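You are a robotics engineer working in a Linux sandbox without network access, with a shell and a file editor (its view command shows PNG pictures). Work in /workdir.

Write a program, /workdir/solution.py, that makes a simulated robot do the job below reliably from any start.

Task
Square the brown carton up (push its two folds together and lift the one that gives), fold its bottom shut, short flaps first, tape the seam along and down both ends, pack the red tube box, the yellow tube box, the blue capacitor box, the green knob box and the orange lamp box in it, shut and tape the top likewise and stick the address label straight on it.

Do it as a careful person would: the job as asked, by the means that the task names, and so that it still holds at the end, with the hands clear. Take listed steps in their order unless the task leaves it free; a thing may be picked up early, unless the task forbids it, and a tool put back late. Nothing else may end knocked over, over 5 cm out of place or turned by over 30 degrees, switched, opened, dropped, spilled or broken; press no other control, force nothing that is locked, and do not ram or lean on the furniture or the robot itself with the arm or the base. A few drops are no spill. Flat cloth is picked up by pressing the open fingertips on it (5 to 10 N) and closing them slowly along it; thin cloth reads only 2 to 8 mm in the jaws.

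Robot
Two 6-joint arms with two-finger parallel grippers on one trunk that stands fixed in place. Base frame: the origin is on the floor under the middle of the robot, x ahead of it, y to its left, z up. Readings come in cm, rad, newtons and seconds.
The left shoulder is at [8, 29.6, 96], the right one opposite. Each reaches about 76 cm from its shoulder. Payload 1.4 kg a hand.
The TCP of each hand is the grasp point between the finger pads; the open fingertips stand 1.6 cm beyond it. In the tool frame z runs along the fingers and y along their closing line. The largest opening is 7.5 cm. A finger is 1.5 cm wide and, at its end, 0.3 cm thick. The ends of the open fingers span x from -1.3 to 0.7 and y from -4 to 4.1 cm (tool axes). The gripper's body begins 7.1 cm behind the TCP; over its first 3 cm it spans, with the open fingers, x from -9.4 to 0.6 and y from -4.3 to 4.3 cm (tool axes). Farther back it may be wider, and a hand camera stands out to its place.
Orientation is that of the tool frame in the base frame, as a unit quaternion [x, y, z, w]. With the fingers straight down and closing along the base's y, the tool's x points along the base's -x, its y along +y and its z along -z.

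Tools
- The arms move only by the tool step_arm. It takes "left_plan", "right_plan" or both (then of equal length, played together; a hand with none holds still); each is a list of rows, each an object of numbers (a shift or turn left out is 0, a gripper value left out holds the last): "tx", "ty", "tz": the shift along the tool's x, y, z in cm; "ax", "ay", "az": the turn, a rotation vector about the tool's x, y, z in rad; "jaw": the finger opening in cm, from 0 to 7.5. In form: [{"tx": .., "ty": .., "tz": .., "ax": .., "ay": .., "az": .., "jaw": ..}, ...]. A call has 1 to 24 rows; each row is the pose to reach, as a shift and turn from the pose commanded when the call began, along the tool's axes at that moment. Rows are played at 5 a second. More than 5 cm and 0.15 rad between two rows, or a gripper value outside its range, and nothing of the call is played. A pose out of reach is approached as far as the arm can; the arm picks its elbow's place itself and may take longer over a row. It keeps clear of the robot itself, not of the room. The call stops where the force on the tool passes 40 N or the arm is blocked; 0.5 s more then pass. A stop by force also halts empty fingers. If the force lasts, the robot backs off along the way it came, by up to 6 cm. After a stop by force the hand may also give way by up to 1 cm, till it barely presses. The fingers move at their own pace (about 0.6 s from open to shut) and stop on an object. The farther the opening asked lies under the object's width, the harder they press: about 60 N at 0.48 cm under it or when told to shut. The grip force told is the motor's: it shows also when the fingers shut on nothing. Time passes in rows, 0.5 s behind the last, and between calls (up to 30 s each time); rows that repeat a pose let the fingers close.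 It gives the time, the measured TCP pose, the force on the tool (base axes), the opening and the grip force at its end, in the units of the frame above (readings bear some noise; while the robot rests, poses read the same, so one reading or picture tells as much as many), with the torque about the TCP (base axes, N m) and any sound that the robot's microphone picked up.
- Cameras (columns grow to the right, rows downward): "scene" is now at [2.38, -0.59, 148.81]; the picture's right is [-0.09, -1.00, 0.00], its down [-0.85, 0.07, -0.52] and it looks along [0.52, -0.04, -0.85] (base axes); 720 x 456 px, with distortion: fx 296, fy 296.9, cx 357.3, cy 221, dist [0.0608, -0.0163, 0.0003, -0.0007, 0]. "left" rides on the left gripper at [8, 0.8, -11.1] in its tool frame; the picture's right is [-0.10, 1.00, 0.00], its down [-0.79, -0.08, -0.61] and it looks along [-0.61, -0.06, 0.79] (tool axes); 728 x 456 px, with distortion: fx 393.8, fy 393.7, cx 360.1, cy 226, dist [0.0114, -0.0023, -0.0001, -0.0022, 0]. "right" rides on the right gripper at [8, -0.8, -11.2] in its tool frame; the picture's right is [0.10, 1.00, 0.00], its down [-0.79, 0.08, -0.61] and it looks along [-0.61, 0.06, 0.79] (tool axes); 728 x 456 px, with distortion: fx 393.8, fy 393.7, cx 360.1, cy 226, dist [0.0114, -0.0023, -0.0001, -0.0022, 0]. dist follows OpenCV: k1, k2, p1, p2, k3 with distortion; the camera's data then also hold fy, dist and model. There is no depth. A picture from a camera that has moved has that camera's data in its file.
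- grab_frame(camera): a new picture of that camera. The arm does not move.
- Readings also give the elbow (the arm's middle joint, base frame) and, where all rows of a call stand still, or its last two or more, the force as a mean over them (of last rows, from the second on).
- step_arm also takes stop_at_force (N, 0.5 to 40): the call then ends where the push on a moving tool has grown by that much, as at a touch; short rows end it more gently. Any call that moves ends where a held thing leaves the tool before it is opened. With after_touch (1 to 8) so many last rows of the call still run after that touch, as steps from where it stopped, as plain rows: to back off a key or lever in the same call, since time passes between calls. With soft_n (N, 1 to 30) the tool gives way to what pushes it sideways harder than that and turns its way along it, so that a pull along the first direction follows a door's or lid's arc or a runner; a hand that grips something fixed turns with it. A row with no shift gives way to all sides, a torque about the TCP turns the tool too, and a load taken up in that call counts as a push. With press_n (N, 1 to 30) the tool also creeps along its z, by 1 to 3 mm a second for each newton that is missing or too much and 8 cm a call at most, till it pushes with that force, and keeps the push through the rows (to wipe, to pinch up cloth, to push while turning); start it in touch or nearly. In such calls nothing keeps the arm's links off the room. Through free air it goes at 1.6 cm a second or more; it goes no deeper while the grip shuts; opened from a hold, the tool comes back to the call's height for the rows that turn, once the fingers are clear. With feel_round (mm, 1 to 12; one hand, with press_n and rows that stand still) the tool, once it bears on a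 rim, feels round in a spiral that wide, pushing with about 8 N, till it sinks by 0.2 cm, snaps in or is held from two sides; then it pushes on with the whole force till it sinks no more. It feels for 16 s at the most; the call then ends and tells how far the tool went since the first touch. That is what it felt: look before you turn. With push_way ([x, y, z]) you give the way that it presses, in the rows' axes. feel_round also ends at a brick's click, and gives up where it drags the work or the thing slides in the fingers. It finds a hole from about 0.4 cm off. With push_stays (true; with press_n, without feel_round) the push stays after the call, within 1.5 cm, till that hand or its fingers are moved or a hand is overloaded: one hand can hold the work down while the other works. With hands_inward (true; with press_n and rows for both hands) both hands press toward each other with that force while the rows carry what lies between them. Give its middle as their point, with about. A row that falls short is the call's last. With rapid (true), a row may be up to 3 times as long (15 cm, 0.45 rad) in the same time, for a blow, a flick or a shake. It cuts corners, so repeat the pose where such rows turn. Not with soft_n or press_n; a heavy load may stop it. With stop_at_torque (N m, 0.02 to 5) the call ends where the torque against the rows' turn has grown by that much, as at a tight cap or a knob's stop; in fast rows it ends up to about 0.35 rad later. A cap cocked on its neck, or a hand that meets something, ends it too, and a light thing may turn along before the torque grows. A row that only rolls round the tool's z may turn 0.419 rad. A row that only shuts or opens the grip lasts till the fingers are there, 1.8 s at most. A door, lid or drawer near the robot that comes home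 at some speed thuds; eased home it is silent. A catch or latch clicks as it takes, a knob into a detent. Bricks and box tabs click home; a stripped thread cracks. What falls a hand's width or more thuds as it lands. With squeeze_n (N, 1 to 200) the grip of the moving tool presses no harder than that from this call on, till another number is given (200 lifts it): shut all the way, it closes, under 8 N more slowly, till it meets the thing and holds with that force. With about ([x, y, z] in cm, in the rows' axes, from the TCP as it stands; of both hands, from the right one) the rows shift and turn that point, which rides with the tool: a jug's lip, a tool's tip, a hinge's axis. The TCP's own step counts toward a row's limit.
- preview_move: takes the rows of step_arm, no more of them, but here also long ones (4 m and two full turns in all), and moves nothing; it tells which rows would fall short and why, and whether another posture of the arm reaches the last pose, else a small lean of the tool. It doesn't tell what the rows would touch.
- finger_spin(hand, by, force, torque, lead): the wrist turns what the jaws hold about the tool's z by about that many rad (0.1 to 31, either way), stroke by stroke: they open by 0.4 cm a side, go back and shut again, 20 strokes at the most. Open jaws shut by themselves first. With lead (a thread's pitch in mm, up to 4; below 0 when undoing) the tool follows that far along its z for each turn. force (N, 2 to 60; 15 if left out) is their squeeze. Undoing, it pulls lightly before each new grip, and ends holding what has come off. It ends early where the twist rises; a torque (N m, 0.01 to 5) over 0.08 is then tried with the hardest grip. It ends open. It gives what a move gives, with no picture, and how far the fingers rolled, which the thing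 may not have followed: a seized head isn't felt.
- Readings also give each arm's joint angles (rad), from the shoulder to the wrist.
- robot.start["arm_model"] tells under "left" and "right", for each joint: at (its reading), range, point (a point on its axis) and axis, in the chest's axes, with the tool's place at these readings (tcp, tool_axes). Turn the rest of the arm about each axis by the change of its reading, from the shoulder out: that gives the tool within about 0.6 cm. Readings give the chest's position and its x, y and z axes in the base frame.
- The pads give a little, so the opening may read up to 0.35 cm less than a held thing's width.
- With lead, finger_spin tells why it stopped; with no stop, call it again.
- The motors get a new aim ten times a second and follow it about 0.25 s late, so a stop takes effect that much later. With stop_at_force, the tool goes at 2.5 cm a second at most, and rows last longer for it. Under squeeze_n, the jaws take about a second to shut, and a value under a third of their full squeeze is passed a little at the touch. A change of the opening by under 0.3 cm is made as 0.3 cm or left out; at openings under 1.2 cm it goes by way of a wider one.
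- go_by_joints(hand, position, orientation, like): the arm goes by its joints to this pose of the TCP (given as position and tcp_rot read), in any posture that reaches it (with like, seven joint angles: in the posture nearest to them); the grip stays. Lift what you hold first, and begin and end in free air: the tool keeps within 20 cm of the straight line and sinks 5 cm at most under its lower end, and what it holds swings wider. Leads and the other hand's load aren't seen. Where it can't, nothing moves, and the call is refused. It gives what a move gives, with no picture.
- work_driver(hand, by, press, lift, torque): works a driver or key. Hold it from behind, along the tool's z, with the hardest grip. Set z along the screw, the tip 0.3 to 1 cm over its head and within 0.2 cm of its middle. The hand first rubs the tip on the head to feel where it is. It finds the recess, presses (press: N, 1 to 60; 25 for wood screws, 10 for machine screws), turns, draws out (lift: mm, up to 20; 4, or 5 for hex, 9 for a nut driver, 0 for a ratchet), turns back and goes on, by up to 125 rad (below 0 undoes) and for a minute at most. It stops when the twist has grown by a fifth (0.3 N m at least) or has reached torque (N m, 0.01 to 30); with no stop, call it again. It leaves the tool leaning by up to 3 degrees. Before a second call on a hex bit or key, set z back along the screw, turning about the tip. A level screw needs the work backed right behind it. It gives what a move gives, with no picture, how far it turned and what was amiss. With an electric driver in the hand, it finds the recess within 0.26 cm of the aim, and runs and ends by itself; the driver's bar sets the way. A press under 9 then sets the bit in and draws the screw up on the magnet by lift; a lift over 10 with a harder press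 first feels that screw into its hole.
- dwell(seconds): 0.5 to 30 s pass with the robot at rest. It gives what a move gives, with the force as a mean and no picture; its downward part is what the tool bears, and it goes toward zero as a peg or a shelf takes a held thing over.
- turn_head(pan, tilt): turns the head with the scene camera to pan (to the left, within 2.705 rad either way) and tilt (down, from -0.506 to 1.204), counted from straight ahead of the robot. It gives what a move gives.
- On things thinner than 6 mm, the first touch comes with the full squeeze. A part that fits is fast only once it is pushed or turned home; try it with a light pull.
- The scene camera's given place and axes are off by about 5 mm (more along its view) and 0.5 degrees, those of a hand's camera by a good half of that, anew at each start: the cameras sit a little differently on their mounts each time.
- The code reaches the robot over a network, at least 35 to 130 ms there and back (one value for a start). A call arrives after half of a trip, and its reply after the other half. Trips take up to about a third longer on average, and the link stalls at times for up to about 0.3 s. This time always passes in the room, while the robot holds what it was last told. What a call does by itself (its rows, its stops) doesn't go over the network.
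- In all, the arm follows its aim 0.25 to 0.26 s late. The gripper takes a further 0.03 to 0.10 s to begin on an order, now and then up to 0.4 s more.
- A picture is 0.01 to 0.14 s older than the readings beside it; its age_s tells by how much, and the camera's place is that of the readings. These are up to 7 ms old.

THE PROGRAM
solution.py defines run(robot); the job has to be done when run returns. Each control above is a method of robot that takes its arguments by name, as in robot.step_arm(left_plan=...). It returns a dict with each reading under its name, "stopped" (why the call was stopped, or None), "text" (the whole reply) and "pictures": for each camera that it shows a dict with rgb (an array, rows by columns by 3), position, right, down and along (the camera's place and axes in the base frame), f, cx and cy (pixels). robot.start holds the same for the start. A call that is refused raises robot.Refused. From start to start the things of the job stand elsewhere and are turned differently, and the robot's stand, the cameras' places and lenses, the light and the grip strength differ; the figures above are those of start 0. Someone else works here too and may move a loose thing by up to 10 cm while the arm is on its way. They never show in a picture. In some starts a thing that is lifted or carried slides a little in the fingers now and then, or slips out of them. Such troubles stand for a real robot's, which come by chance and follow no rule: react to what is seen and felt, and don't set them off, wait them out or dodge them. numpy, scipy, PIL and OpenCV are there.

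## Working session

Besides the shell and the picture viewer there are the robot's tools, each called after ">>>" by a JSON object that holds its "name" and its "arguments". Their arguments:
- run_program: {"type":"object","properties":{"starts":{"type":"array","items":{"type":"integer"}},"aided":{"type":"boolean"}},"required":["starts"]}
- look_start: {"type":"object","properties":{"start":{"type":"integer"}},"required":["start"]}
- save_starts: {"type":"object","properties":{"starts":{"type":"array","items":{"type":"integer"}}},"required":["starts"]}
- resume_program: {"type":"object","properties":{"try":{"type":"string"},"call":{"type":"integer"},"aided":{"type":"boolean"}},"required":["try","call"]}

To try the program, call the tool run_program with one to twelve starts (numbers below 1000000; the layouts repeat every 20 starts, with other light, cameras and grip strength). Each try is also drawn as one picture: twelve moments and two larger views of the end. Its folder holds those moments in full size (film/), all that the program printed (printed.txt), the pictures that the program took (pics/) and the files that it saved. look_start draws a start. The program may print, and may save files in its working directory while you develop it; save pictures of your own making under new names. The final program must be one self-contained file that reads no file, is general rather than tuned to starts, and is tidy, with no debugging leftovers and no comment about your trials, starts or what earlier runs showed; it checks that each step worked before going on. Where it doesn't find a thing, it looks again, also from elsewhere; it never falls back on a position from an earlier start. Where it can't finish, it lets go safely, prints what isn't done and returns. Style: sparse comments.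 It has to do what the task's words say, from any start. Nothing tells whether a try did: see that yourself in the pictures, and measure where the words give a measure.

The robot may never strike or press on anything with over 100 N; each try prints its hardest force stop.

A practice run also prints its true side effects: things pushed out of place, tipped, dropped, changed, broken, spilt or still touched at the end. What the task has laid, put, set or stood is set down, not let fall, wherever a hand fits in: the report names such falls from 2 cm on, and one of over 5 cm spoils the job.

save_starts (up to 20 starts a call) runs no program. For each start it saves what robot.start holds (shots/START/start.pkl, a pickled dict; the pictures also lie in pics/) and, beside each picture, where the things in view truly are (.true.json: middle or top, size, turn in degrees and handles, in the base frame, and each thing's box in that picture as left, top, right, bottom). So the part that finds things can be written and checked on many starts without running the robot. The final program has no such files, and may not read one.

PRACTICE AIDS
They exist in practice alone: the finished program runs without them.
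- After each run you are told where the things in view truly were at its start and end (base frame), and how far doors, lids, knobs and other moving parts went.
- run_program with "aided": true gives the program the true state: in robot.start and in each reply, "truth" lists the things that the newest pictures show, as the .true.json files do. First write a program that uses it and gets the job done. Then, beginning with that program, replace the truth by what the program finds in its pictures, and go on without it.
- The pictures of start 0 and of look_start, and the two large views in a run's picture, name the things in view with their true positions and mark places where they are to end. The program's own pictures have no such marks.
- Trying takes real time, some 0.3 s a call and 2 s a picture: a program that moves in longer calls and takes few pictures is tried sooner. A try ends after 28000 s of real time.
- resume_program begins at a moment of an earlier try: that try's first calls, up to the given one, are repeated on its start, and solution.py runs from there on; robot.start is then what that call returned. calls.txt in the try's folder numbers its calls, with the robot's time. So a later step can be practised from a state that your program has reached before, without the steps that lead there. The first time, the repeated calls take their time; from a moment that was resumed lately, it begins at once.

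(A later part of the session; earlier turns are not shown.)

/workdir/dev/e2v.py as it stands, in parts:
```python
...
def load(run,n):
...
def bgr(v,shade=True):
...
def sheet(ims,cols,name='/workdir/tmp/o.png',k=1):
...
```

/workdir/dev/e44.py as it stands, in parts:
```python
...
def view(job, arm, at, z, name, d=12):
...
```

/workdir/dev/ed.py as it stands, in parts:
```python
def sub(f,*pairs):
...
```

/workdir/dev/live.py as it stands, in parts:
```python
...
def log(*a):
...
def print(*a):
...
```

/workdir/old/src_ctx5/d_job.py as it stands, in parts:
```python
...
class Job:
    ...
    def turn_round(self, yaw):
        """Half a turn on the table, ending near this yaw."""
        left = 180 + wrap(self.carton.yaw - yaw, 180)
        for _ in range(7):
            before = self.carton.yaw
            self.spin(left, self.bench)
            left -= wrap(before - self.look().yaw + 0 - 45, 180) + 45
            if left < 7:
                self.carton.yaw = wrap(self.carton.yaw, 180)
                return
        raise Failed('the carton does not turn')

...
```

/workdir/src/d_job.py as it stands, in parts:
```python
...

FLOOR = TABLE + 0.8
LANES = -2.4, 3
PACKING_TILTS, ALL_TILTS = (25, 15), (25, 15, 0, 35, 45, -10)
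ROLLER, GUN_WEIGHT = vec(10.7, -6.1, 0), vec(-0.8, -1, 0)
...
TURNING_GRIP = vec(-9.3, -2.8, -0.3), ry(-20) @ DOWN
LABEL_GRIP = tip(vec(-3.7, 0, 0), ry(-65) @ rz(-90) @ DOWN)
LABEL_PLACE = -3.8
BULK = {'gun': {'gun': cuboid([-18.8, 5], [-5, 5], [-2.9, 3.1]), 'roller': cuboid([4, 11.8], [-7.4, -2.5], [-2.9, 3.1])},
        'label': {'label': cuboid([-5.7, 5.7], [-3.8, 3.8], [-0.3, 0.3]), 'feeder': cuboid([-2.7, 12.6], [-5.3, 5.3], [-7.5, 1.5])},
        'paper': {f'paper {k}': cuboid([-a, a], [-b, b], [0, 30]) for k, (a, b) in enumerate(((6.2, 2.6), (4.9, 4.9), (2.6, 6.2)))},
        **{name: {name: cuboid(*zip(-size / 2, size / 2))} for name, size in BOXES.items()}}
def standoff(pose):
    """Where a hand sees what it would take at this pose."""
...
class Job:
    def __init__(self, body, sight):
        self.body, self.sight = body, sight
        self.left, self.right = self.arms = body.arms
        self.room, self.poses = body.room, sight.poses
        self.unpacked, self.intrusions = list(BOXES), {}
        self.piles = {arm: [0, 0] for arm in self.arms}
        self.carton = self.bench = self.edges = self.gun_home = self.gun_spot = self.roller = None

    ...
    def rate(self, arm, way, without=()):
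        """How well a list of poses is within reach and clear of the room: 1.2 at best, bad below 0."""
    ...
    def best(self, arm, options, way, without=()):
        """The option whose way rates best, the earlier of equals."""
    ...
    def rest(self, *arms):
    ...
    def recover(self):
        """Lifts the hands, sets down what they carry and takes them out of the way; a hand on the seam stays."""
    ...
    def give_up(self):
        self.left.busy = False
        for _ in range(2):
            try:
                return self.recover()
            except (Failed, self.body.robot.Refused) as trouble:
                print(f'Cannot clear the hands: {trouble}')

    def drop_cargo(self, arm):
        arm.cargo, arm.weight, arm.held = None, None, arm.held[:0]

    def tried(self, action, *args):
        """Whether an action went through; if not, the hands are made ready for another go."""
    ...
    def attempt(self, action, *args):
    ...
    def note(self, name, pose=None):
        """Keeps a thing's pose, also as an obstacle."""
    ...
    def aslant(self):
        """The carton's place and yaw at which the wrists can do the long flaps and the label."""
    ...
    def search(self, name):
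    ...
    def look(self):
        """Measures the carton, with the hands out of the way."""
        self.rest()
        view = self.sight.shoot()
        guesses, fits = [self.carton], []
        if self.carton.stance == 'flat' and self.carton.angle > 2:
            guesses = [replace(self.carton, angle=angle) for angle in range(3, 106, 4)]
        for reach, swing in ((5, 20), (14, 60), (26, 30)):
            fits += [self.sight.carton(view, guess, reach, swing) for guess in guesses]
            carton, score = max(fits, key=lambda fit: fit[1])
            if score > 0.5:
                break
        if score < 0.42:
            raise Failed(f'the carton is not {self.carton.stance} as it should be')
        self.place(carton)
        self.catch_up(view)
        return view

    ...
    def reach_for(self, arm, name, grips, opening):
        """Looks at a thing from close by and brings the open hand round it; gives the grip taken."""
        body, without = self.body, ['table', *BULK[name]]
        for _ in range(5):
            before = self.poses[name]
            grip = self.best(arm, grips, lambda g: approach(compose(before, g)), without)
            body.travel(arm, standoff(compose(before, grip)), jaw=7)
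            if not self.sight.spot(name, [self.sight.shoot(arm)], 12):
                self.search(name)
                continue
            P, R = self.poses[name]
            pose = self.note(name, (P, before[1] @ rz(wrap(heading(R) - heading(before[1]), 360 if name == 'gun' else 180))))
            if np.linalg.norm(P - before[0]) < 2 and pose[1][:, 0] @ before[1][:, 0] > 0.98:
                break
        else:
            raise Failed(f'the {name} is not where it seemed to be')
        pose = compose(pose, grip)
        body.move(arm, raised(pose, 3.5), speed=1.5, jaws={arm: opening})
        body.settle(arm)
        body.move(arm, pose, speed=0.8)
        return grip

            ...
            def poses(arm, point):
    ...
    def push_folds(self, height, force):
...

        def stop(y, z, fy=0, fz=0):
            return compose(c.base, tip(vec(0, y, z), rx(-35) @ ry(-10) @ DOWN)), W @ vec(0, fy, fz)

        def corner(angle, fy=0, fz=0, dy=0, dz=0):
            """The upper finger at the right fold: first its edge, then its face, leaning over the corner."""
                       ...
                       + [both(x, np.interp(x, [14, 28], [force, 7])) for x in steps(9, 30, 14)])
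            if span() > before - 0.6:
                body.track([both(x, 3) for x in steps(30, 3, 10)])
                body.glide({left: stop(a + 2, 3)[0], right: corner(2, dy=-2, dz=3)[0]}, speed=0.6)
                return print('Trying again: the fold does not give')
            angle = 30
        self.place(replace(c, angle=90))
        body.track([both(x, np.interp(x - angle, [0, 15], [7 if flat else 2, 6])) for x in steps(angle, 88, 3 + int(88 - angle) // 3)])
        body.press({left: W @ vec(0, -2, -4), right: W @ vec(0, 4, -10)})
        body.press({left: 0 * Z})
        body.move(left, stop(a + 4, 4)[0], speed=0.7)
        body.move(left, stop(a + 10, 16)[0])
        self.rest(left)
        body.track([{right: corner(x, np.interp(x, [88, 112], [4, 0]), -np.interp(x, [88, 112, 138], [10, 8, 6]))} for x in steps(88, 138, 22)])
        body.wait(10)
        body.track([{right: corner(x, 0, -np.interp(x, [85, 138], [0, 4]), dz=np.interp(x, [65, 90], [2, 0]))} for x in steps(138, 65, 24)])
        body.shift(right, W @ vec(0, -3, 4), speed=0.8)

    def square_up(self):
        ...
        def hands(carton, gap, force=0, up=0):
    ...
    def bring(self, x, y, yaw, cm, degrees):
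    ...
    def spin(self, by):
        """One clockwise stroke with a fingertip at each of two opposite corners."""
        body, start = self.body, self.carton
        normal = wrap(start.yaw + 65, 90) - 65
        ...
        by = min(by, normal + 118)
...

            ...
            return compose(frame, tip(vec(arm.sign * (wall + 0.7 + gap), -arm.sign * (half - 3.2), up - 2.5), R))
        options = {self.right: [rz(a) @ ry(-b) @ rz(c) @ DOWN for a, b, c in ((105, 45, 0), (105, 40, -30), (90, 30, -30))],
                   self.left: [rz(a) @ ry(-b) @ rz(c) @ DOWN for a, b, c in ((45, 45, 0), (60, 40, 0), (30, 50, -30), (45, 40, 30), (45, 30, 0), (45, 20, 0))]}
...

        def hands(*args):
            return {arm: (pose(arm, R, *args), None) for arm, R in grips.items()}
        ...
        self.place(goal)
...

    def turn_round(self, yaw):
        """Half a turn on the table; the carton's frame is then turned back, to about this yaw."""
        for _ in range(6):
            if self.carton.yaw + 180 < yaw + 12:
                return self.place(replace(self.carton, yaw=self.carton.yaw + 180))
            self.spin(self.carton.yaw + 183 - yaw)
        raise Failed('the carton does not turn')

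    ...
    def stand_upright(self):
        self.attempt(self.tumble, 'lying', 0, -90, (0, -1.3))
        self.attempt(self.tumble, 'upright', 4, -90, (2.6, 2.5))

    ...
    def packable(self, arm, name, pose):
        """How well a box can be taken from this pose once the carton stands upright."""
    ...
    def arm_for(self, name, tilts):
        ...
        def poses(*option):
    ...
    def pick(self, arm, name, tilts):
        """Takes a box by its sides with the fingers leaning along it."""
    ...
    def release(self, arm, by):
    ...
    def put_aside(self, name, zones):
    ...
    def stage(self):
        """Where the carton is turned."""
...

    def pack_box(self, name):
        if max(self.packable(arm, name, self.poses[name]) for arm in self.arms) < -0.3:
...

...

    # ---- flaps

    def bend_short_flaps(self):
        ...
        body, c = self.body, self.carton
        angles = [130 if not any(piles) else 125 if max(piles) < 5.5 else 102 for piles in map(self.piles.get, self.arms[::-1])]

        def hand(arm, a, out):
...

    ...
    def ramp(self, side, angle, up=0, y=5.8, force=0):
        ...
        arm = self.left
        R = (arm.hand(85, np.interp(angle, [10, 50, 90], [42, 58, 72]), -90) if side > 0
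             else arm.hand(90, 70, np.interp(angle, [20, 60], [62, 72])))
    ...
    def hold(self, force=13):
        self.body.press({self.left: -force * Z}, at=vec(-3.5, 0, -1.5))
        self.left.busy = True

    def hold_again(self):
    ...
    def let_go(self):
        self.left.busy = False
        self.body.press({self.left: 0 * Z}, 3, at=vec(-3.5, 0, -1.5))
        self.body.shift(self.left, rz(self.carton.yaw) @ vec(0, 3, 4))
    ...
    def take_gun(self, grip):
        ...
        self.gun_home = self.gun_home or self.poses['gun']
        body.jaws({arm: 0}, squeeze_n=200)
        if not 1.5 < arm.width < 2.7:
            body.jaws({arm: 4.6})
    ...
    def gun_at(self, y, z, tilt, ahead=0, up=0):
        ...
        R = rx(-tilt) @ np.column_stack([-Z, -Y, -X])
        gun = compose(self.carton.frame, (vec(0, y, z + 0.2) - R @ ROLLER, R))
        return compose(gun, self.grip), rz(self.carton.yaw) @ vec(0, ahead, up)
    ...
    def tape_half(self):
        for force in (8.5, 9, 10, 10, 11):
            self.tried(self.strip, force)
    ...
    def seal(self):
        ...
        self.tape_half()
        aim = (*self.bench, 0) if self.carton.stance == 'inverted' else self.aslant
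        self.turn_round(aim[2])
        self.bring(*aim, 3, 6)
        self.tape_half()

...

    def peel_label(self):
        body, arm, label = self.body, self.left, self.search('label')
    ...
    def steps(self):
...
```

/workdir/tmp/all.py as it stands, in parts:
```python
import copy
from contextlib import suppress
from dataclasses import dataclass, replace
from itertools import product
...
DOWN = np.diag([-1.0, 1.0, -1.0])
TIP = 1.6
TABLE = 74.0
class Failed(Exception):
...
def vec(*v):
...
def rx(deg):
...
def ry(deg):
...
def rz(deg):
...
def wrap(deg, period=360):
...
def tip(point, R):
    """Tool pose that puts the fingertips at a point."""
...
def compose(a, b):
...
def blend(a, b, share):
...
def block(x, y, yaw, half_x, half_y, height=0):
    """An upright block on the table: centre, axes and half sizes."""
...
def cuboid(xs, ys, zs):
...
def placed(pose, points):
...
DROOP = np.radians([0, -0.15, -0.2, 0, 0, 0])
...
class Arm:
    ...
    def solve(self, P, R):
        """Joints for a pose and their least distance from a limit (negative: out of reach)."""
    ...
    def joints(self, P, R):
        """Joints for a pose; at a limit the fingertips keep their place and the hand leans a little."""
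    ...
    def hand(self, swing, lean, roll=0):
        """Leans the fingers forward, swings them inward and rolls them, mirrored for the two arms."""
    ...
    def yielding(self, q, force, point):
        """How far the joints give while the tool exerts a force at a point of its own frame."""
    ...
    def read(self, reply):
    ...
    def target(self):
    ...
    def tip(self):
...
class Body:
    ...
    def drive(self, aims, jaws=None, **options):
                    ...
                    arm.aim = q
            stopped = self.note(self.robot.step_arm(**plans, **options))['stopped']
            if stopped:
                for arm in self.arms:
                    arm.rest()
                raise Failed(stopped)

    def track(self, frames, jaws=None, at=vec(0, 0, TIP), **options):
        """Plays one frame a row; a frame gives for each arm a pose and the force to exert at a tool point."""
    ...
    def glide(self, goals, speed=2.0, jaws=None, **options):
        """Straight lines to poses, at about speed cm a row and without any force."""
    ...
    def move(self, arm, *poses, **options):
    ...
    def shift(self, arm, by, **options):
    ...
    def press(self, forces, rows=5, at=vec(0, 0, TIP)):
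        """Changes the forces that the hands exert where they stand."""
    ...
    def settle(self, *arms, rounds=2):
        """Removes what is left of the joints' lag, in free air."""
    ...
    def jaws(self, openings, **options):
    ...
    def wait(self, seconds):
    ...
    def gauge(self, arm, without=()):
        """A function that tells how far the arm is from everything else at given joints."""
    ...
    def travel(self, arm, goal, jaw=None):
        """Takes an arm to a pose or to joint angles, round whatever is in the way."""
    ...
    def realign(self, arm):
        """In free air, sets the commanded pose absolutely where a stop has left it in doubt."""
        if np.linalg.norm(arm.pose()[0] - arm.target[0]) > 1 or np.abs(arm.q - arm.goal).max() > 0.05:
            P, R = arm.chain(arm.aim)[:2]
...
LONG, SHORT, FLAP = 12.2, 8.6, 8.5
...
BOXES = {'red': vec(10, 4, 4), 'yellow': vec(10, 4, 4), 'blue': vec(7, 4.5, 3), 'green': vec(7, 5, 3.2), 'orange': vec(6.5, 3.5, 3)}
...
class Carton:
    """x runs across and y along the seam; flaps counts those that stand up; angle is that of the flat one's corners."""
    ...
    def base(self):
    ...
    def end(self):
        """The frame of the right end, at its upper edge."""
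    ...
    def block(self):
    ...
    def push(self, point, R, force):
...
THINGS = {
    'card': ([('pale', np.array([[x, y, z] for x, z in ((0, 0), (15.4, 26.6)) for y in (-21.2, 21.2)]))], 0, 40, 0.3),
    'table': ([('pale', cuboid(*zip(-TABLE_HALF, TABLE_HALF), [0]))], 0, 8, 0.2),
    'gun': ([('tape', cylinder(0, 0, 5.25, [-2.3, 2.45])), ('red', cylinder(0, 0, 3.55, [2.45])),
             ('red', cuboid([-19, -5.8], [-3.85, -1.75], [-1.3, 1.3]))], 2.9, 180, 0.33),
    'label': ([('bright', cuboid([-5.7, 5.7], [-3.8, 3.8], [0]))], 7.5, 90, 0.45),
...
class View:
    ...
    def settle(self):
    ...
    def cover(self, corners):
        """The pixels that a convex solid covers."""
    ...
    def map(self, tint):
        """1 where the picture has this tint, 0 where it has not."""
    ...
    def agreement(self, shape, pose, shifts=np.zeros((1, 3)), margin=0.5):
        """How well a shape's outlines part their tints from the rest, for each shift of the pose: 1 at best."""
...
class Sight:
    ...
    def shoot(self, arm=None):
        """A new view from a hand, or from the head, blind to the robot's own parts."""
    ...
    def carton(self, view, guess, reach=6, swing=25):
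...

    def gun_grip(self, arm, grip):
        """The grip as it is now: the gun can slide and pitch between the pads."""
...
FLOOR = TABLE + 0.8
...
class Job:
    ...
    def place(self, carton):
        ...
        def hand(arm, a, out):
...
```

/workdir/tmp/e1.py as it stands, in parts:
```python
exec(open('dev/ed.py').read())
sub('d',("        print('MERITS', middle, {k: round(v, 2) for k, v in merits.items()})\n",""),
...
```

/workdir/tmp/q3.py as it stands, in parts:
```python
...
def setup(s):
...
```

```bash
cd /workdir && cat > tmp/q8.py <<'E'
exec(open('tmp/q3.py').read().split("if __name__=='__main__':")[0])
job=setup(0); L=job.left; L.width=0; b=job.body
g=b.gauge(L,[k for k in job.room if k!='platform'])
def ramp(sw,angle,y=5.8,force=0,side=1):
    R=L.hand(sw,np.interp(angle,[10,50,90],[42,58,72]),-90)
    edge = R @ vec(-7.8, -2.1 * np.sign(R[2, 1]), -7.1); a = np.radians(angle)
    slope = min(np.arctan2(edge[2], side * edge[0]), np.pi / 2 - a)
    point = vec(side * (FLAP * np.sin(a) - SHORT - 3.2 * np.cos(slope)), y, FLAP * np.cos(a) + 0.2 - 3.2 * np.sin(slope))
    way = vec(side * np.sin(slope) * np.interp(angle, [20, 50], [1, 0.3]), 0, -np.cos(slope))
    return job.carton.push(point, R, force * 4.4 / np.sin(slope + max(a, 0.175)) * way)
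for stance in ('upright','inverted'):
 for sw in (85,92,100):
  for yaw in (14,19,24):
    o=''
    for x,y in ((37,-5),(37,-1),(38.5,-3),(40,-5),(40,-1)):
        job.place(Carton(stance,x,y,yaw)); q,room=L.solve(*ramp(sw,90)[0])
        aim=lambda f:q+DROOP+L.yielding(q,-f*Z,vec(-3.5,0,-1.5))
        o+=' | %3.0f %4.1f %4.1f %4.1f'%(np.degrees(room),g(q),g(aim(13)),g(aim(18)))
    print(stance,sw,yaw,o)
for x in (37,38.5,40):
  job.place(Carton('upright',x,-3,19)); o=''
  for a in (0,20,40,52,70,80,90):
    pose,f=ramp(85,a,force=1.3); q,room=L.solve(*pose); o+=' | %3.0f %4.1f %4.1f'%(np.degrees(room),g(q),g(q+DROOP+L.yielding(q,f,vec(0,0,TIP))))
  print(x,o)
E
python3 tmp/q8.py
```

```text
upright 85 14  |  19  1.1 -1.2 -1.9 |  21  1.1 -0.6 -1.1 |  23  2.2 -0.0 -0.9 |  26  3.4  1.1  0.2 |  28  3.4  1.4  0.6
upright 85 19  |  13  0.5 -1.6 -2.3 |  14  0.5 -0.9 -1.4 |  16  1.3 -1.1 -1.9 |  19  2.4 -0.2 -1.2 |  20  2.4  0.2 -0.7
upright 85 24  |   8  0.3 -2.2 -3.0 |   7  0.3 -1.3 -1.9 |  10  0.7 -1.8 -2.5 |  14  1.6 -1.4 -2.4 |  13  1.6 -0.9 -2.0
upright 92 14  |  29  2.0 -0.2 -1.1 |  27  2.0  0.2 -0.6 |  32  3.2  1.2  0.4 |  35  4.6  2.4  1.6 |  30  4.6  2.7  1.9
upright 92 19  |  21  1.0 -1.2 -1.8 |  22  1.0 -0.6 -1.1 |  25  2.1 -0.0 -0.9 |  27  3.4  1.1  0.2 |  29  3.4  1.4  0.5
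upright 92 24  |  15  0.5 -1.6 -2.2 |  15  0.5 -0.9 -1.4 |  18  1.2 -1.1 -1.9 |  21  2.4 -0.2 -1.2 |  22  2.4  0.2 -0.7
upright 100 14  |  30  3.4  1.3  0.5 |  24  3.4  1.5  0.8 |  26  4.7  2.8  2.0 |  28  6.1  4.1  3.3 |  23  6.1  4.3  3.5
upright 100 19  |  32  2.1  0.0 -0.9 |  29  2.1  0.3 -0.4 |  32  3.4  1.4  0.6 |  34  4.7  2.6  1.8 |  28  4.7  2.9  2.1
upright 100 24  |  24  1.1 -1.0 -1.7 |  24  1.1 -0.5 -1.1 |  28  2.2  0.1 -0.7 |  30  3.5  1.3  0.4 |  31  3.5  1.6  0.7
inverted 85 14  |  26  8.7  6.4  5.6 |  23  8.7  7.0  6.4 |  28  9.1  6.9  6.0 |  33  9.7  7.0  5.9 |  30  9.7  7.5  6.6
inverted 85 19  |  22  8.6  6.0  4.7 |  19  8.6  6.7  5.0 |  24  8.8  6.3  5.5 |  29  9.2  6.2  5.1 |  26  9.2  6.9  6.0
inverted 85 24  |  19  8.5  5.1  3.2 |  15  8.5  5.3  3.4 |  20  8.6  5.8  4.7 |  25  8.9  5.5  4.3 |  22  8.9  6.2  5.3
inverted 92 14  |  32  9.0  6.9  6.1 |  30  9.0  7.3  6.7 |  34  9.6  7.5  6.6 |  36 10.3  7.8  6.8 |  30 10.3  8.2  7.3
inverted 92 19  |  27  8.7  6.5  5.7 |  24  8.7  7.0  6.4 |  29  9.1  6.9  6.1 |  34  9.7  7.0  6.0 |  31  9.7  7.5  6.7
inverted 92 24  |  23  8.6  6.0  4.8 |  20  8.6  6.7  5.1 |  25  8.8  6.4  5.6 |  30  9.2  6.3  5.2 |  27  9.2  6.9  6.1
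inverted 100 14  |  30  9.6  7.5  6.6 |  24  9.6  7.7  7.0 |  26 10.3  8.2  7.3 |  28 11.2  8.8  7.8 |  23 11.2  9.0  8.1
inverted 100 19  |  34  9.1  7.0  6.2 |  29  9.1  7.4  6.7 |  32  9.7  7.6  6.7 |  34 10.4  7.9  6.9 |  28 10.4  8.3  7.4
inverted 100 24  |  29  8.8  6.6  5.8 |  26  8.8  7.1  6.5 |  31  9.2  7.0  6.2 |  36  9.7  7.2  6.2 |  33  9.7  7.6  6.8
37  |  35  8.1  6.7 |  34  9.9  8.0 |  28  9.6  7.6 |  24  7.7  6.1 |  21  4.4  3.1 |  19  2.4  1.2 |  13  0.5 -0.6
38.5  |  38  9.3  8.1 |  36 10.8  9.1 |  30  9.7  7.9 |  27  7.8  6.2 |  24  4.7  3.3 |  23  2.9  1.6 |  16  1.3  0.1
40  |  40 10.6  9.1 |  39 11.9  9.8 |  33  9.9  8.0 |  30  8.1  6.4 |  27  5.3  3.9 |  26  3.8  2.5 |  19  2.4  1.3
```

```bash
cd /workdir && cat > tmp/q9.py <<'E'
exec(open('dev/e2v.py').read())
import re
ims=[]
for s in sys.argv[1:]:
    L=open(f'runs/076_start{s}/log.txt').read()
    for n,side in re.findall(r'#(\d+) pic (left|right)',L):
        job,v,tr=load(f'076_start{s}',int(n)); im=bgr(v,False); c=job.carton
        o=''
        for k in BOXES:
            t=tr.get({'red':'red tube box','yellow':'yellow tube box','blue':'blue capacitor box','green':'green knob box','orange':'orange lamp box'}[k])
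            if t and k not in job.unpacked: o+=' %s %s y%.0f t%.0f'%(k[0],(rz(-c.yaw)@(np.array(t['centre'])-c.base[0])).round(1),wrap(t['yaw']-c.yaw,180),t['tilt'])
        print(s,n,side,o); ims.append(im)
sheet(ims,5,k=0.45)
E
python3 tmp/q9.py 2 1 17 15
```

```text
2 438 left  r [-2.5 -5.3  2.7] y-1 t0
2 458 left  r [-2.6 -5.3  2.7] y-0 t0 y [ 3.1 -4.9  2.7] y2 t0
2 480 left  r [-2.6 -5.3  2.7] y-0 t0 y [ 3.1 -4.9  2.7] y2 t0 b [-2.1 -6.3  6.2] y-1 t0
2 501 left  r [-4.7 -4.9  2.7] y3 t0 y [ 3.3 -5.   2.7] y2 t0 b [-0.9 -5.8  3. ] y90 t90 g [ 3.2 -4.2  6.3] y2 t0
2 524 right  r [-4.7 -4.9  2.7] y3 t0 y [ 3.3 -5.   2.7] y2 t0 b [-0.9 -5.8  3. ] y90 t90 g [ 3.2 -4.2  6.3] y2 t0 o [-2.   6.2  2.2] y-0 t0
1 497 left  r [-2.1 -5.4  2.7] y-0 t0
1 519 left  r [-2.5 -5.5  2.7] y4 t0 y [ 3.1 -4.7  2.7] y2 t0
1 540 left  r [-2.5 -5.5  2.7] y4 t0 y [ 3.1 -4.7  2.7] y2 t0 b [-2.4 -6.7  6.2] y-0 t0
1 561 left  r [-2.4 -5.7  2.7] y6 t0 y [ 3.4 -4.7  2.7] y3 t0 b [-2.5 -6.9  6.2] y5 t0 g [ 3.5 -4.   6.3] y-0 t0
1 582 right  r [-2.4 -5.7  2.7] y5 t0 y [ 3.4 -4.7  2.7] y3 t0 b [-2.6 -6.9  6.2] y5 t0 g [ 3.5 -4.   6.3] y-0 t0 o [-1.9  2.5  4. ] y-2 t43
17 504 left  r [-2.2 -4.5  2.7] y-0 t0
17 526 left  r [-2.6 -4.5  2.7] y2 t0 y [ 3.1 -3.8  2.7] y1 t0
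17 548 left  r [-2.6 -4.4  2.7] y2 t0 y [ 3.1 -3.8  2.7] y1 t0 b [-2.4 -6.3  6.2] y-1 t0
17 567 left  r [-2.9 -4.5  2.7] y4 t0 y [ 3.1 -3.8  2.7] y1 t0 b [-2.8 -6.3  6.2] y2 t0 g [ 3.3 -3.6  6.3] y3 t0
17 591 right  r [-2.9 -4.5  2.7] y4 t0 y [ 3.1 -3.8  2.7] y1 t0 b [-2.8 -6.3  6.2] y2 t0 g [ 3.3 -3.6  6.3] y3 t0 o [-1.8  4.3  2.2] y-0 t0
15 474 left  r [-2.1 -5.2  2.7] y-0 t0
15 496 left  r [-2.3 -5.3  2.7] y3 t0 y [ 3.5 -1.6  2.6] y-1 t3
15 520 right  r [-2.3 -5.3  2.7] y3 t0 y [ 3.5 -1.6  2.6] y-1 t3 b [-2.2  5.4  2.2] y1 t0
15 544 left  r [-2.3 -5.3  2.7] y3 t0 y [ 3.5 -1.6  2.6] y-1 t3 b [-2.2  5.4  2.2] y1 t0 g [-2.3 -5.1  6.3] y2 t0
15 568 right  r [-2.3 -5.3  2.7] y3 t0 y [ 3.4 -1.7  2.6] y1 t3 b [-2.2  5.4  2.2] y1 t0 g [-2.3 -5.1  6.3] y2 t0 o [3.3 5.8 4.1] y6 t48
```

View /workdir/tmp/o.png

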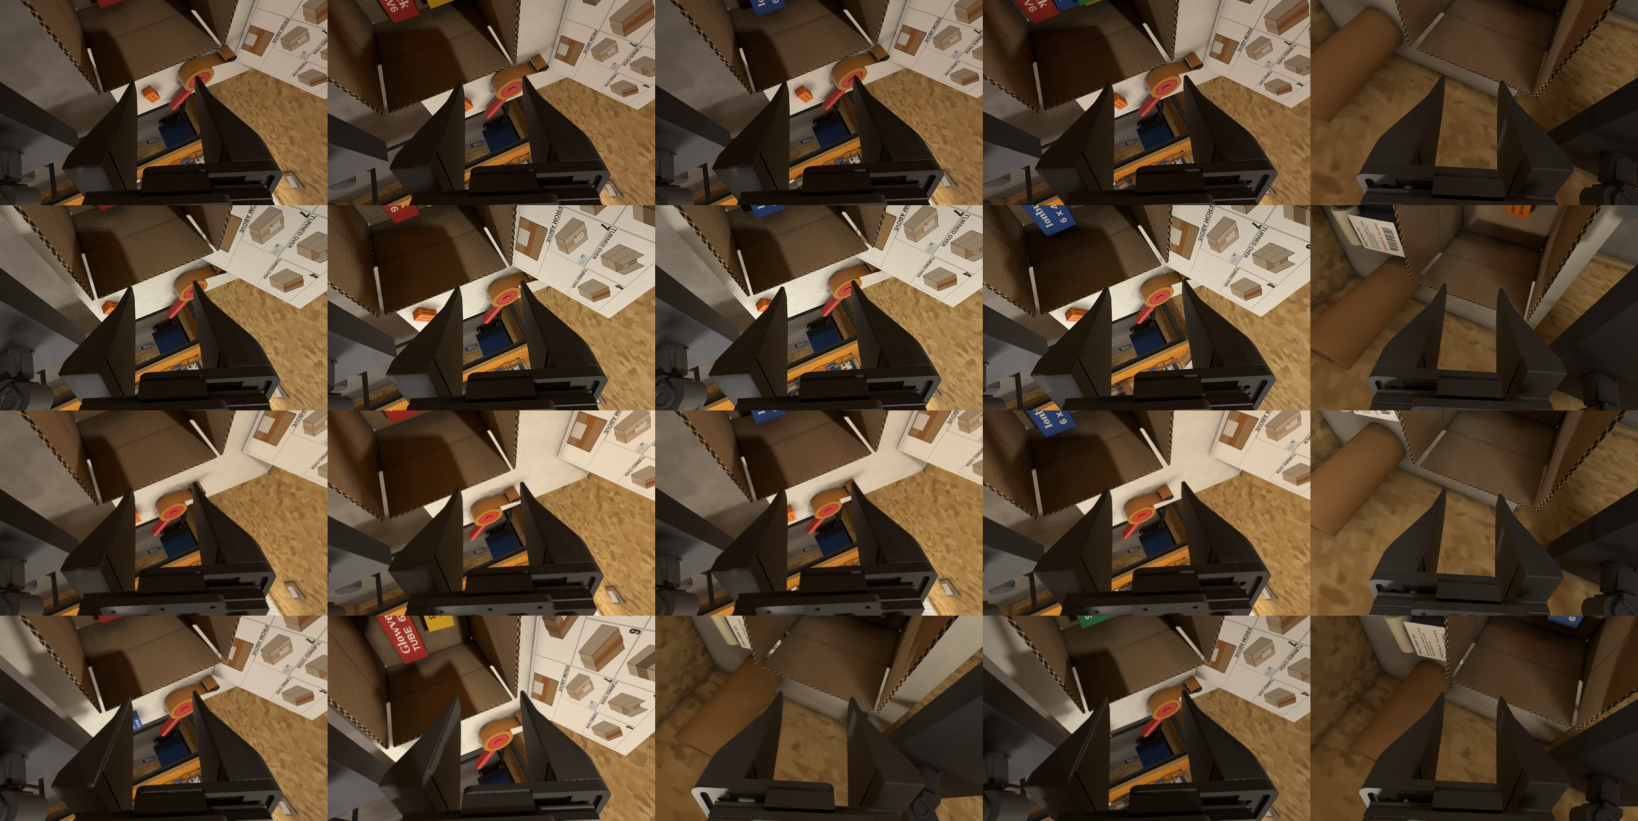

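```bash
cd /workdir && cat > tmp/q10.py <<'E'
exec(open('tmp/q3.py').read().split("if __name__=='__main__':")[0])
job=setup(0); b=job.body
for k in BOXES: del job.room[k]
del job.room['carton']
for cx in (35,41):
  c=Carton('upright',cx,-2,0,4)
  W={'near':block(cx-8.45,-2,0,.15,12.2,19),'far':block(cx+8.45,-2,0,.15,12.2,19),'le':block(cx,-2+12.05,0,8.6,.15,19),'ri':block(cx,-2-12.05,0,8.6,.15,19)}
  for arm in job.arms:
    arm.width=5.5
    for tilt in (25,15):
      for lane in (-3.4,-2.9,-2.4,3,3.4):
        y=1+0.165*tilt; R=rz(arm.sign*90)@ry(-tilt)@DOWN; o=''
        P=vec(cx+lane,-2+arm.sign*y,FLOOR+2.4)
        above, inside = (vec(P[0], P[1], 100), ry(-20) @ R), (vec(P[0], P[1], 90), R)
        way=[blend(above,inside,s) for s in (0,.25,.5,.75)]+[blend(inside,(P,R),s) for s in (0,.25,.5,.75,1)]
        qs=[arm.solve(*p) for p in way]
        for k,w in W.items():
            b.room={k:w}; g=b.gauge(arm); o+=' %s %4.1f'%(k,min(g(q) for q,_ in qs))
        if arm is job.left: print(cx,arm.side,tilt,lane,o,'room %.0f'%np.degrees(min(r for _,r in qs)))
  for arm in job.arms:
    print([ (t,l,z,round(np.degrees(arm.solve(vec(cx,-2+arm.sign*dy,z),ry(-l)@rz(arm.sign*90)@ry(-t)@DOWN)[1]))) for t,dy in ((-10,3),(-25,0)) for l in (10,20,30) for z in (98,)])
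E
python3 tmp/q10.py
```

```text
35 left 25 -3.4  near -0.3 far  5.3 le  1.4 ri  1.0 room 40
35 left 25 -2.9  near  0.1 far  4.8 le  1.4 ri  1.0 room 40
35 left 25 -2.4  near  0.6 far  4.3 le  1.4 ri  1.0 room 40
35 left 25 3  near  6.0 far -0.2 le  1.4 ri  1.0 room 35
35 left 25 3.4  near  6.4 far -0.4 le  1.4 ri  1.0 room 35
35 left 15 -3.4  near -0.4 far  5.1 le  1.2 ri  0.9 room 28
35 left 15 -2.9  near  0.2 far  4.6 le  1.2 ri  0.9 room 28
35 left 15 -2.4  near  0.6 far  4.1 le  1.2 ri  0.9 room 28
35 left 15 3  near  6.0 far -0.7 le  1.2 ri  0.9 room 22
35 left 15 3.4  near  6.4 far -0.8 le  1.2 ri  0.9 room 22
[(-10, 10, 98, -30), (-10, 20, 98, -17), (-10, 30, 98, 3), (-25, 10, 98, -46), (-25, 20, 98, -36), (-25, 30, 98, -27)]
[(-10, 10, 98, -12), (-10, 20, 98, 3), (-10, 30, 98, 14), (-25, 10, 98, -32), (-25, 20, 98, -15), (-25, 30, 98, -4)]
41 left 25 -3.4  near -0.4 far  4.8 le  1.4 ri  1.0 room 36
41 left 25 -2.9  near  0.2 far  4.3 le  1.4 ri  1.0 room 35
41 left 25 -2.4  near  0.6 far  3.8 le  1.4 ri  1.0 room 34
41 left 25 3  near  6.0 far -0.5 le  1.4 ri  1.0 room 15
41 left 25 3.4  near  6.4 far -0.6 le  1.4 ri  1.0 room 12
41 left 15 -3.4  near -0.4 far  4.6 le  1.2 ri  0.9 room 23
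41 left 15 -2.9  near  0.2 far  4.1 le  1.2 ri  0.9 room 22
41 left 15 -2.4  near  0.6 far  3.6 le  1.2 ri  0.9 room 21
41 left 15 3  near  5.9 far -0.9 le  1.2 ri  0.9 room -14
41 left 15 3.4  near  6.1 far -1.0 le  1.2 ri  0.9 room -15
[(-10, 10, 98, -42), (-10, 20, 98, -26), (-10, 30, 98, -16), (-25, 10, 98, -58), (-25, 20, 98, -44), (-25, 30, 98, -32)]
[(-10, 10, 98, -29), (-10, 20, 98, -13), (-10, 30, 98, 11), (-25, 10, 98, -43), (-25, 20, 98, -30), (-25, 30, 98, -12)]
```

```bash
cd /workdir && cp -r src old/src_ctx9 && cat dev/ed.py && cat > tmp/ed1.py <<'E'
exec(open('dev/ed.py').read())
sub('a',("import copy\n","import copy\nimport re\n"))
sub('b',("""            stopped = self.note(self.robot.step_arm(**plans, **options))['stopped']
            if stopped:
                for arm in self.arms:
                    arm.rest()
                raise Failed(stopped)
""","""            reply = self.note(self.robot.step_arm(**plans, **options))
            if reply['stopped']:
                for arm in self.arms:
                    arm.rest()
                raise Failed(reply['stopped'])
            if last := re.search(r'row (\\d+): the arm would meet', reply['text']):
                for arm, qs in rows.items():
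                    arm.aim, arm.goal = qs[first + int(last[1]) - 2], arm.q
                raise Failed('an arm would meet the robot')
"""),
("arm.target[0]) > 1 or np.abs(arm.q - arm.goal).max() > 0.05","arm.target[0]) > 1.5 or np.abs(arm.q - arm.goal).max() > 0.07"))
sub('d',
("LANES = -2.4, 3","LANES = -2.6, 3"),
("""        self.unpacked, self.intrusions = list(BOXES), {}
        self.piles = {arm: [0, 0] for arm in self.arms}
""","""        self.unpacked, self.intrusions, self.berths = list(BOXES), {}, {}
"""),
("""            self.recover()
            return False
""","""            self.recover()
            if not self.left.busy:
                with suppress(Failed):
                    self.look()
            return False
"""),
("""            body.travel(arm, standoff(compose(before, grip)), jaw=7)
""","""            if body.gauge(arm, without)(arm.joints(*compose(before, grip))) < -2:
                raise Failed(f'there is no room to take the {name}')
            body.travel(arm, standoff(compose(before, grip)), jaw=7)
"""),
("""        def stop(y, z, fy=0, fz=0):
            return compose(c.base, tip(vec(0, y, z), rx(-35) @ ry(-10) @ DOWN)), W @ vec(0, fy, fz)
""","""        def stop(y, z, fy=0, fz=0, lean=35):
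            return compose(c.base, tip(vec(0, y, z), rx(-lean) @ ry(-10) @ DOWN)), W @ vec(0, fy, fz)

        def backstop(angle, lean):
            \"\"\"The left hand gives way to the leaning wall, but keeps the carton from sliding off.\"\"\"
            back = max(0, 10.5 * np.sin(np.radians(angle - 58 - lean)) / np.sin(np.radians(angle)))
            return stop(a + back, low, min(0, back - 2), -4, lean)
"""),
("        body.press({left: W @ vec(0, -2, -4), right: W @ vec(0, 4, -10)})\n","        body.wait(10)\n",
"""        lean = self.best(left, (50, 43, 35), lambda lean: [backstop(x, lean)[0] for x in (88, 125, 138)], ['carton', 'table'])
        body.track([{left: backstop(88, 35 + (lean - 35) * s), right: corner(88, 4, -10 * s)} for s in steps(0, 1, 6)])
        body.track([{left: backstop(x, lean), right: corner(x, np.interp(x, [88, 112], [4, 0]), -np.interp(x, [88, 112, 138], [10, 8, 6]))}
                    for x in steps(88, 138, 22)])
"""),
("""        body.shift(right, W @ vec(0, -3, 4), speed=0.8)
""","""        body.press({left: 0 * Z}, 2)
        body.glide({arm: (arm.target[0] + W @ vec(0, -3 * arm.sign, 5), arm.target[1]) for arm in self.arms}, speed=0.8)
"""),
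("        options = {self.right: [rz(a) @ ry(-b)","        def hands(*args):",
"""        options = {self.right: ((105, 45, 0), (105, 35, 0), (105, 25, 0), (90, 20, 0)),
                   self.left: ((45, 45, 0), (60, 40, 0), (30, 50, -30), (45, 40, 30), (45, 30, 0), (45, 30, -30), (45, 20, 0))}
        grips = {arm: self.best(arm, [rz(a) @ ry(-b) @ rz(c) @ DOWN for a, b, c in turns],
                                lambda R: [pose(arm, R, s, 2.5 * (s in (0, 1))) for s in np.linspace(0, 1, 7)], ['carton'])
                 for arm, turns in options.items()}

"""),
("""        for _ in range(6):
            if self.carton.yaw + 180""","""        for _ in range(7):
            if self.carton.yaw + 180"""),
("            self.spin(self.carton.yaw + 183 - yaw)","            self.tried(self.spin, self.carton.yaw + 183 - yaw)"),
("""        self.attempt(self.tumble, 'lying', 0, -90""","""        self.attempt(self.bring, *self.bench, 0, 3, 6)
        self.attempt(self.tumble, 'lying', 0, -90"""),
("    def pack_box(self, name):","    # ---- flaps",
'''    def berth(self, name, ys):
        """Where in the carton a box lies flat, on the floor or well upon another; gives its x, y and level."""
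        def level(x, y):
            return max([(top, abs(y - at) > half - 1) for other, (lane, at, half, top) in self.berths.items()
                        if other != name and lane == x and abs(y - at) < half + BOXES[name][0] / 2 + 0.6], default=(0, False))
        x, y = min(product(LANES, ys), key=lambda spot: level(*spot)[0] + 2 * level(*spot)[1])
        return x, y, level(x, y)[0]

    def pack_box(self, name):
        if max(self.packable(arm, name, self.poses[name]) for arm in self.arms) < -0.3:
            self.put_aside(name, [self.stage()])
        body, c, arm, size = self.body, self.carton, self.arm_for(name, PACKING_TILTS), BOXES[name]
        self.pick(arm, name, PACKING_TILTS)
        (along, _, up), G = arm.cargo[1]
        middle = 1 + 0.165 * np.degrees(np.arcsin(G[0, 2])) - along
        x, y, level = self.berth(name, [arm.sign * min(middle + d, 11.1 - size[0] / 2) for d in (0, 0.8, -0.8)])
        self.berths[name] = x, y, size[0] / 2, level + size[2 if arm.width > size[1] - 0.6 else 1]
        R = rz(c.yaw + arm.sign * 90)
        P = placed(c.base, vec(x, y + arm.sign * along, FLOOR + level + size[2] / 2 + up))
        above, inside = (vec(P[0], P[1], 100), ry(-20) @ R @ ry(-25) @ DOWN), (vec(P[0], P[1], 90), R @ G)
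        body.travel(arm, above)
        try:
            body.move(arm, inside, speed=1.2)
            body.settle(arm)
            body.move(arm, (P + 2 * Z, R @ G), speed=1.2)
            body.move(arm, (P, R @ G), speed=0.5)
            self.release(arm, 1)
        finally:
            body.move(arm, inside, above, speed=1.5)

    def lies_inside(self, name):
        """Looks into the carton from either end."""
        c = self.carton
        for arm in self.arms:
            self.rest(self.right if arm is self.left else self.left)
            looks = [(placed(c.base, vec(0, -5 * arm.sign, 25)), ry(-lean) @ arm.hand(90, tilt))
                     for tilt in (10, 15, 20) for lean in (20, 30)]
            self.body.travel(arm, self.best(arm, looks, lambda pose: [pose]))
            if self.sight.in_carton(name, self.sight.shoot(arm), c):
                return True
        return False

    def pack(self):
        for name in BOXES:
            if not any(self.tried(self.pack_box, name) or name in self.berths and self.lies_inside(name) for _ in range(4)):
                raise Failed(f'the {name} box is not in the carton')
            self.unpacked.remove(name)
        self.look()

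'''),
("FLOOR = TABLE + 0.8","FLOOR = 0.8"),
("""        angles = [130 if not any(piles) else 125 if max(piles) < 5.5 else 102 for piles in map(self.piles.get, self.arms[::-1])]
""","""        piles = [max([top for _, y, _, top in self.berths.values() if arm.sign * y < 1], default=0) for arm in self.arms]
        angles = [130 if not pile else 125 if pile < 5.5 else 102 for pile in piles]
"""),
("arm.hand(85, np.interp(angle, [10, 50, 90], [42, 58, 72]), -90)","arm.hand(np.interp(angle, [52, 90], [85, 97]), np.interp(angle, [10, 50, 90], [42, 58, 72]), -90)"),
("""        self.body.press({self.left: -force * Z}, at=vec(-3.5, 0, -1.5))
        self.left.busy = True
""","""        \"\"\"Bears down on the seam, but no harder than leaves the motors' aim clear of the platform.\"\"\"
        arm, clearance = self.left, self.body.gauge(self.left, set(self.room) - {'platform'})
        while force > 8 and clearance(arm.goal + arm.yielding(arm.goal, -force * Z, FLANK)) < -0.8:
            force -= 1
        self.body.press({arm: -force * Z}, at=FLANK)
        arm.busy = True
"""),
("3, at=vec(-3.5, 0, -1.5))","3, at=FLANK)"),
("LABEL_GRIP = ","FLANK = vec(-3.5, 0, -1.5)\nLABEL_GRIP = "),
("(vec(0, y, z + 0.2) - R @ ROLLER, R))","(vec(np.interp(y, [-10, 0], [-0.35, -0.7]), y, z + 0.2) - R @ ROLLER, R))"),
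("(8.5, 9, 10, 10, 11)","(8.3, 8.7, 9, 9.5, 9.5)"),
("""        aim = (*self.bench, 0) if self.carton.stance == 'inverted' else self.aslant
        self.turn_round(aim[2])
        self.bring(*aim, 3, 6)
""","""        self.turn_round(self.aslant[2])
        self.attempt(self.bring, *self.aslant, 2.5, 5)
"""),
("    def peel_label(self):","        body.jaws({arm: 0}, squeeze_n=200)\n        for by",
'''    def label_approach(self):
        label = self.poses['label']
        P, R = compose(label, LABEL_GRIP)
        return [standoff((P, R)), (P - 4 * label[1][:, 0], R), (P, R)]

    def clear_feeder(self):
        """Slides the carton to the right till the left hand fits between it and the label."""
        def merit(carton):
            self.room['carton'] = replace(carton, y=carton.y + 1.5).block
            return self.rate(self.left, self.label_approach(), BULK['label']) + 0.03 * carton.y
        x, y, yaw = self.aslant
        goal = max([self.carton] + [Carton('upright', x, y - shift, yaw) for shift in range(4, 18, 2)], key=merit)
        self.place(self.carton)
        self.bring(goal.x, goal.y, goal.yaw, 2.5, 6)

    def peel_label(self):
        self.look()
        body, arm, label = self.body, self.left, self.search('label')
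        self.clear_feeder()
        away, before, grip = self.label_approach()
        body.travel(arm, away, jaw=3.5)
        body.move(arm, before, speed=1.5)
        body.settle(arm)
        body.move(arm, grip, speed=0.8)
'''),
("""        self.sight.shoot()

    def stick_label(self):
        body, left, right, held = self.body, self.left, self.right, self.label_at
        self.look()
        self.peel_label()
""","""        if self.sight.shoot().agreement(THINGS['label'][0], label) > 0.3:
            self.note('label')
            raise Failed('the label is still on its feeder')

    def stick_label(self):
        body, left, right, held = self.body, self.left, self.right, self.label_at
        self.attempt(self.peel_label)
"""))
sub('c',("    def gun_grip(self, arm, grip):",'''    def in_carton(self, name, view, carton):
        """Whether a view from above shows a box's colour in the open carton."""
        rim, room = (placed(carton.base, cuboid([-8, 8], [-11.6, 11.6], zs)) for zs in ([19], [1, 8]))
        return (view.map(name) * view.clear * view.cover(rim) * view.cover(room) > 0.9).sum() > 600

    def gun_grip(self, arm, grip):'''))
E
python3 tmp/ed1.py && sed -n '/def push_folds/,/def square_up/p' src/d_job.py | tail -22
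```

```text
def sub(f,*pairs):
    f='/workdir/src/'+{'a':'a_geom','b':'b_arm','c':'c_sight','d':'d_job','e':'e_run'}[f]+'.py'; s=open(f).read()
    for p in pairs:
        if len(p)==3:
            a=s.index(p[0]); b=s.index(p[1],a); s=s[:a]+p[2]+s[b:]
        else:
            assert s.count(p[0])==1,(s.count(p[0]),p[0]); s=s.replace(*p)
    open(f,'w').write(s)
        a += 0.25
        if flat:
            before = span()
            body.track([both(x, 8) for x in steps(2, 9, 5)] + [both(9, f) for f in steps(8, force, 6)]
                       + [both(x, np.interp(x, [14, 28], [force, 7])) for x in steps(9, 30, 14)])
            if span() > before - 0.6:
                body.track([both(x, 3) for x in steps(30, 3, 10)])
                body.glide({left: stop(a + 2, 3)[0], right: corner(2, dy=-2, dz=3)[0]}, speed=0.6)
                return print('Trying again: the fold does not give')
            angle = 30
        self.place(replace(c, angle=90))
        body.track([both(x, np.interp(x - angle, [0, 15], [7 if flat else 2, 6])) for x in steps(angle, 88, 3 + int(88 - angle) // 3)])
        lean = self.best(left, (50, 43, 35), lambda lean: [backstop(x, lean)[0] for x in (88, 125, 138)], ['carton', 'table'])
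        body.track([{left: backstop(88, 35 + (lean - 35) * s), right: corner(88, 4, -10 * s)} for s in steps(0, 1, 6)])
        body.track([{left: backstop(x, lean), right: corner(x, np.interp(x, [88, 112], [4, 0]), -np.interp(x, [88, 112, 138], [10, 8, 6]))}
                    for x in steps(88, 138, 22)])
        body.wait(10)
        body.track([{right: corner(x, 0, -np.interp(x, [85, 138], [0, 4]), dz=np.interp(x, [65, 90], [2, 0]))} for x in steps(138, 65, 24)])
        body.press({left: 0 * Z}, 2)
        body.glide({arm: (arm.target[0] + W @ vec(0, -3 * arm.sign, 5), arm.target[1]) for arm in self.arms}, speed=0.8)

    def square_up(self):
```

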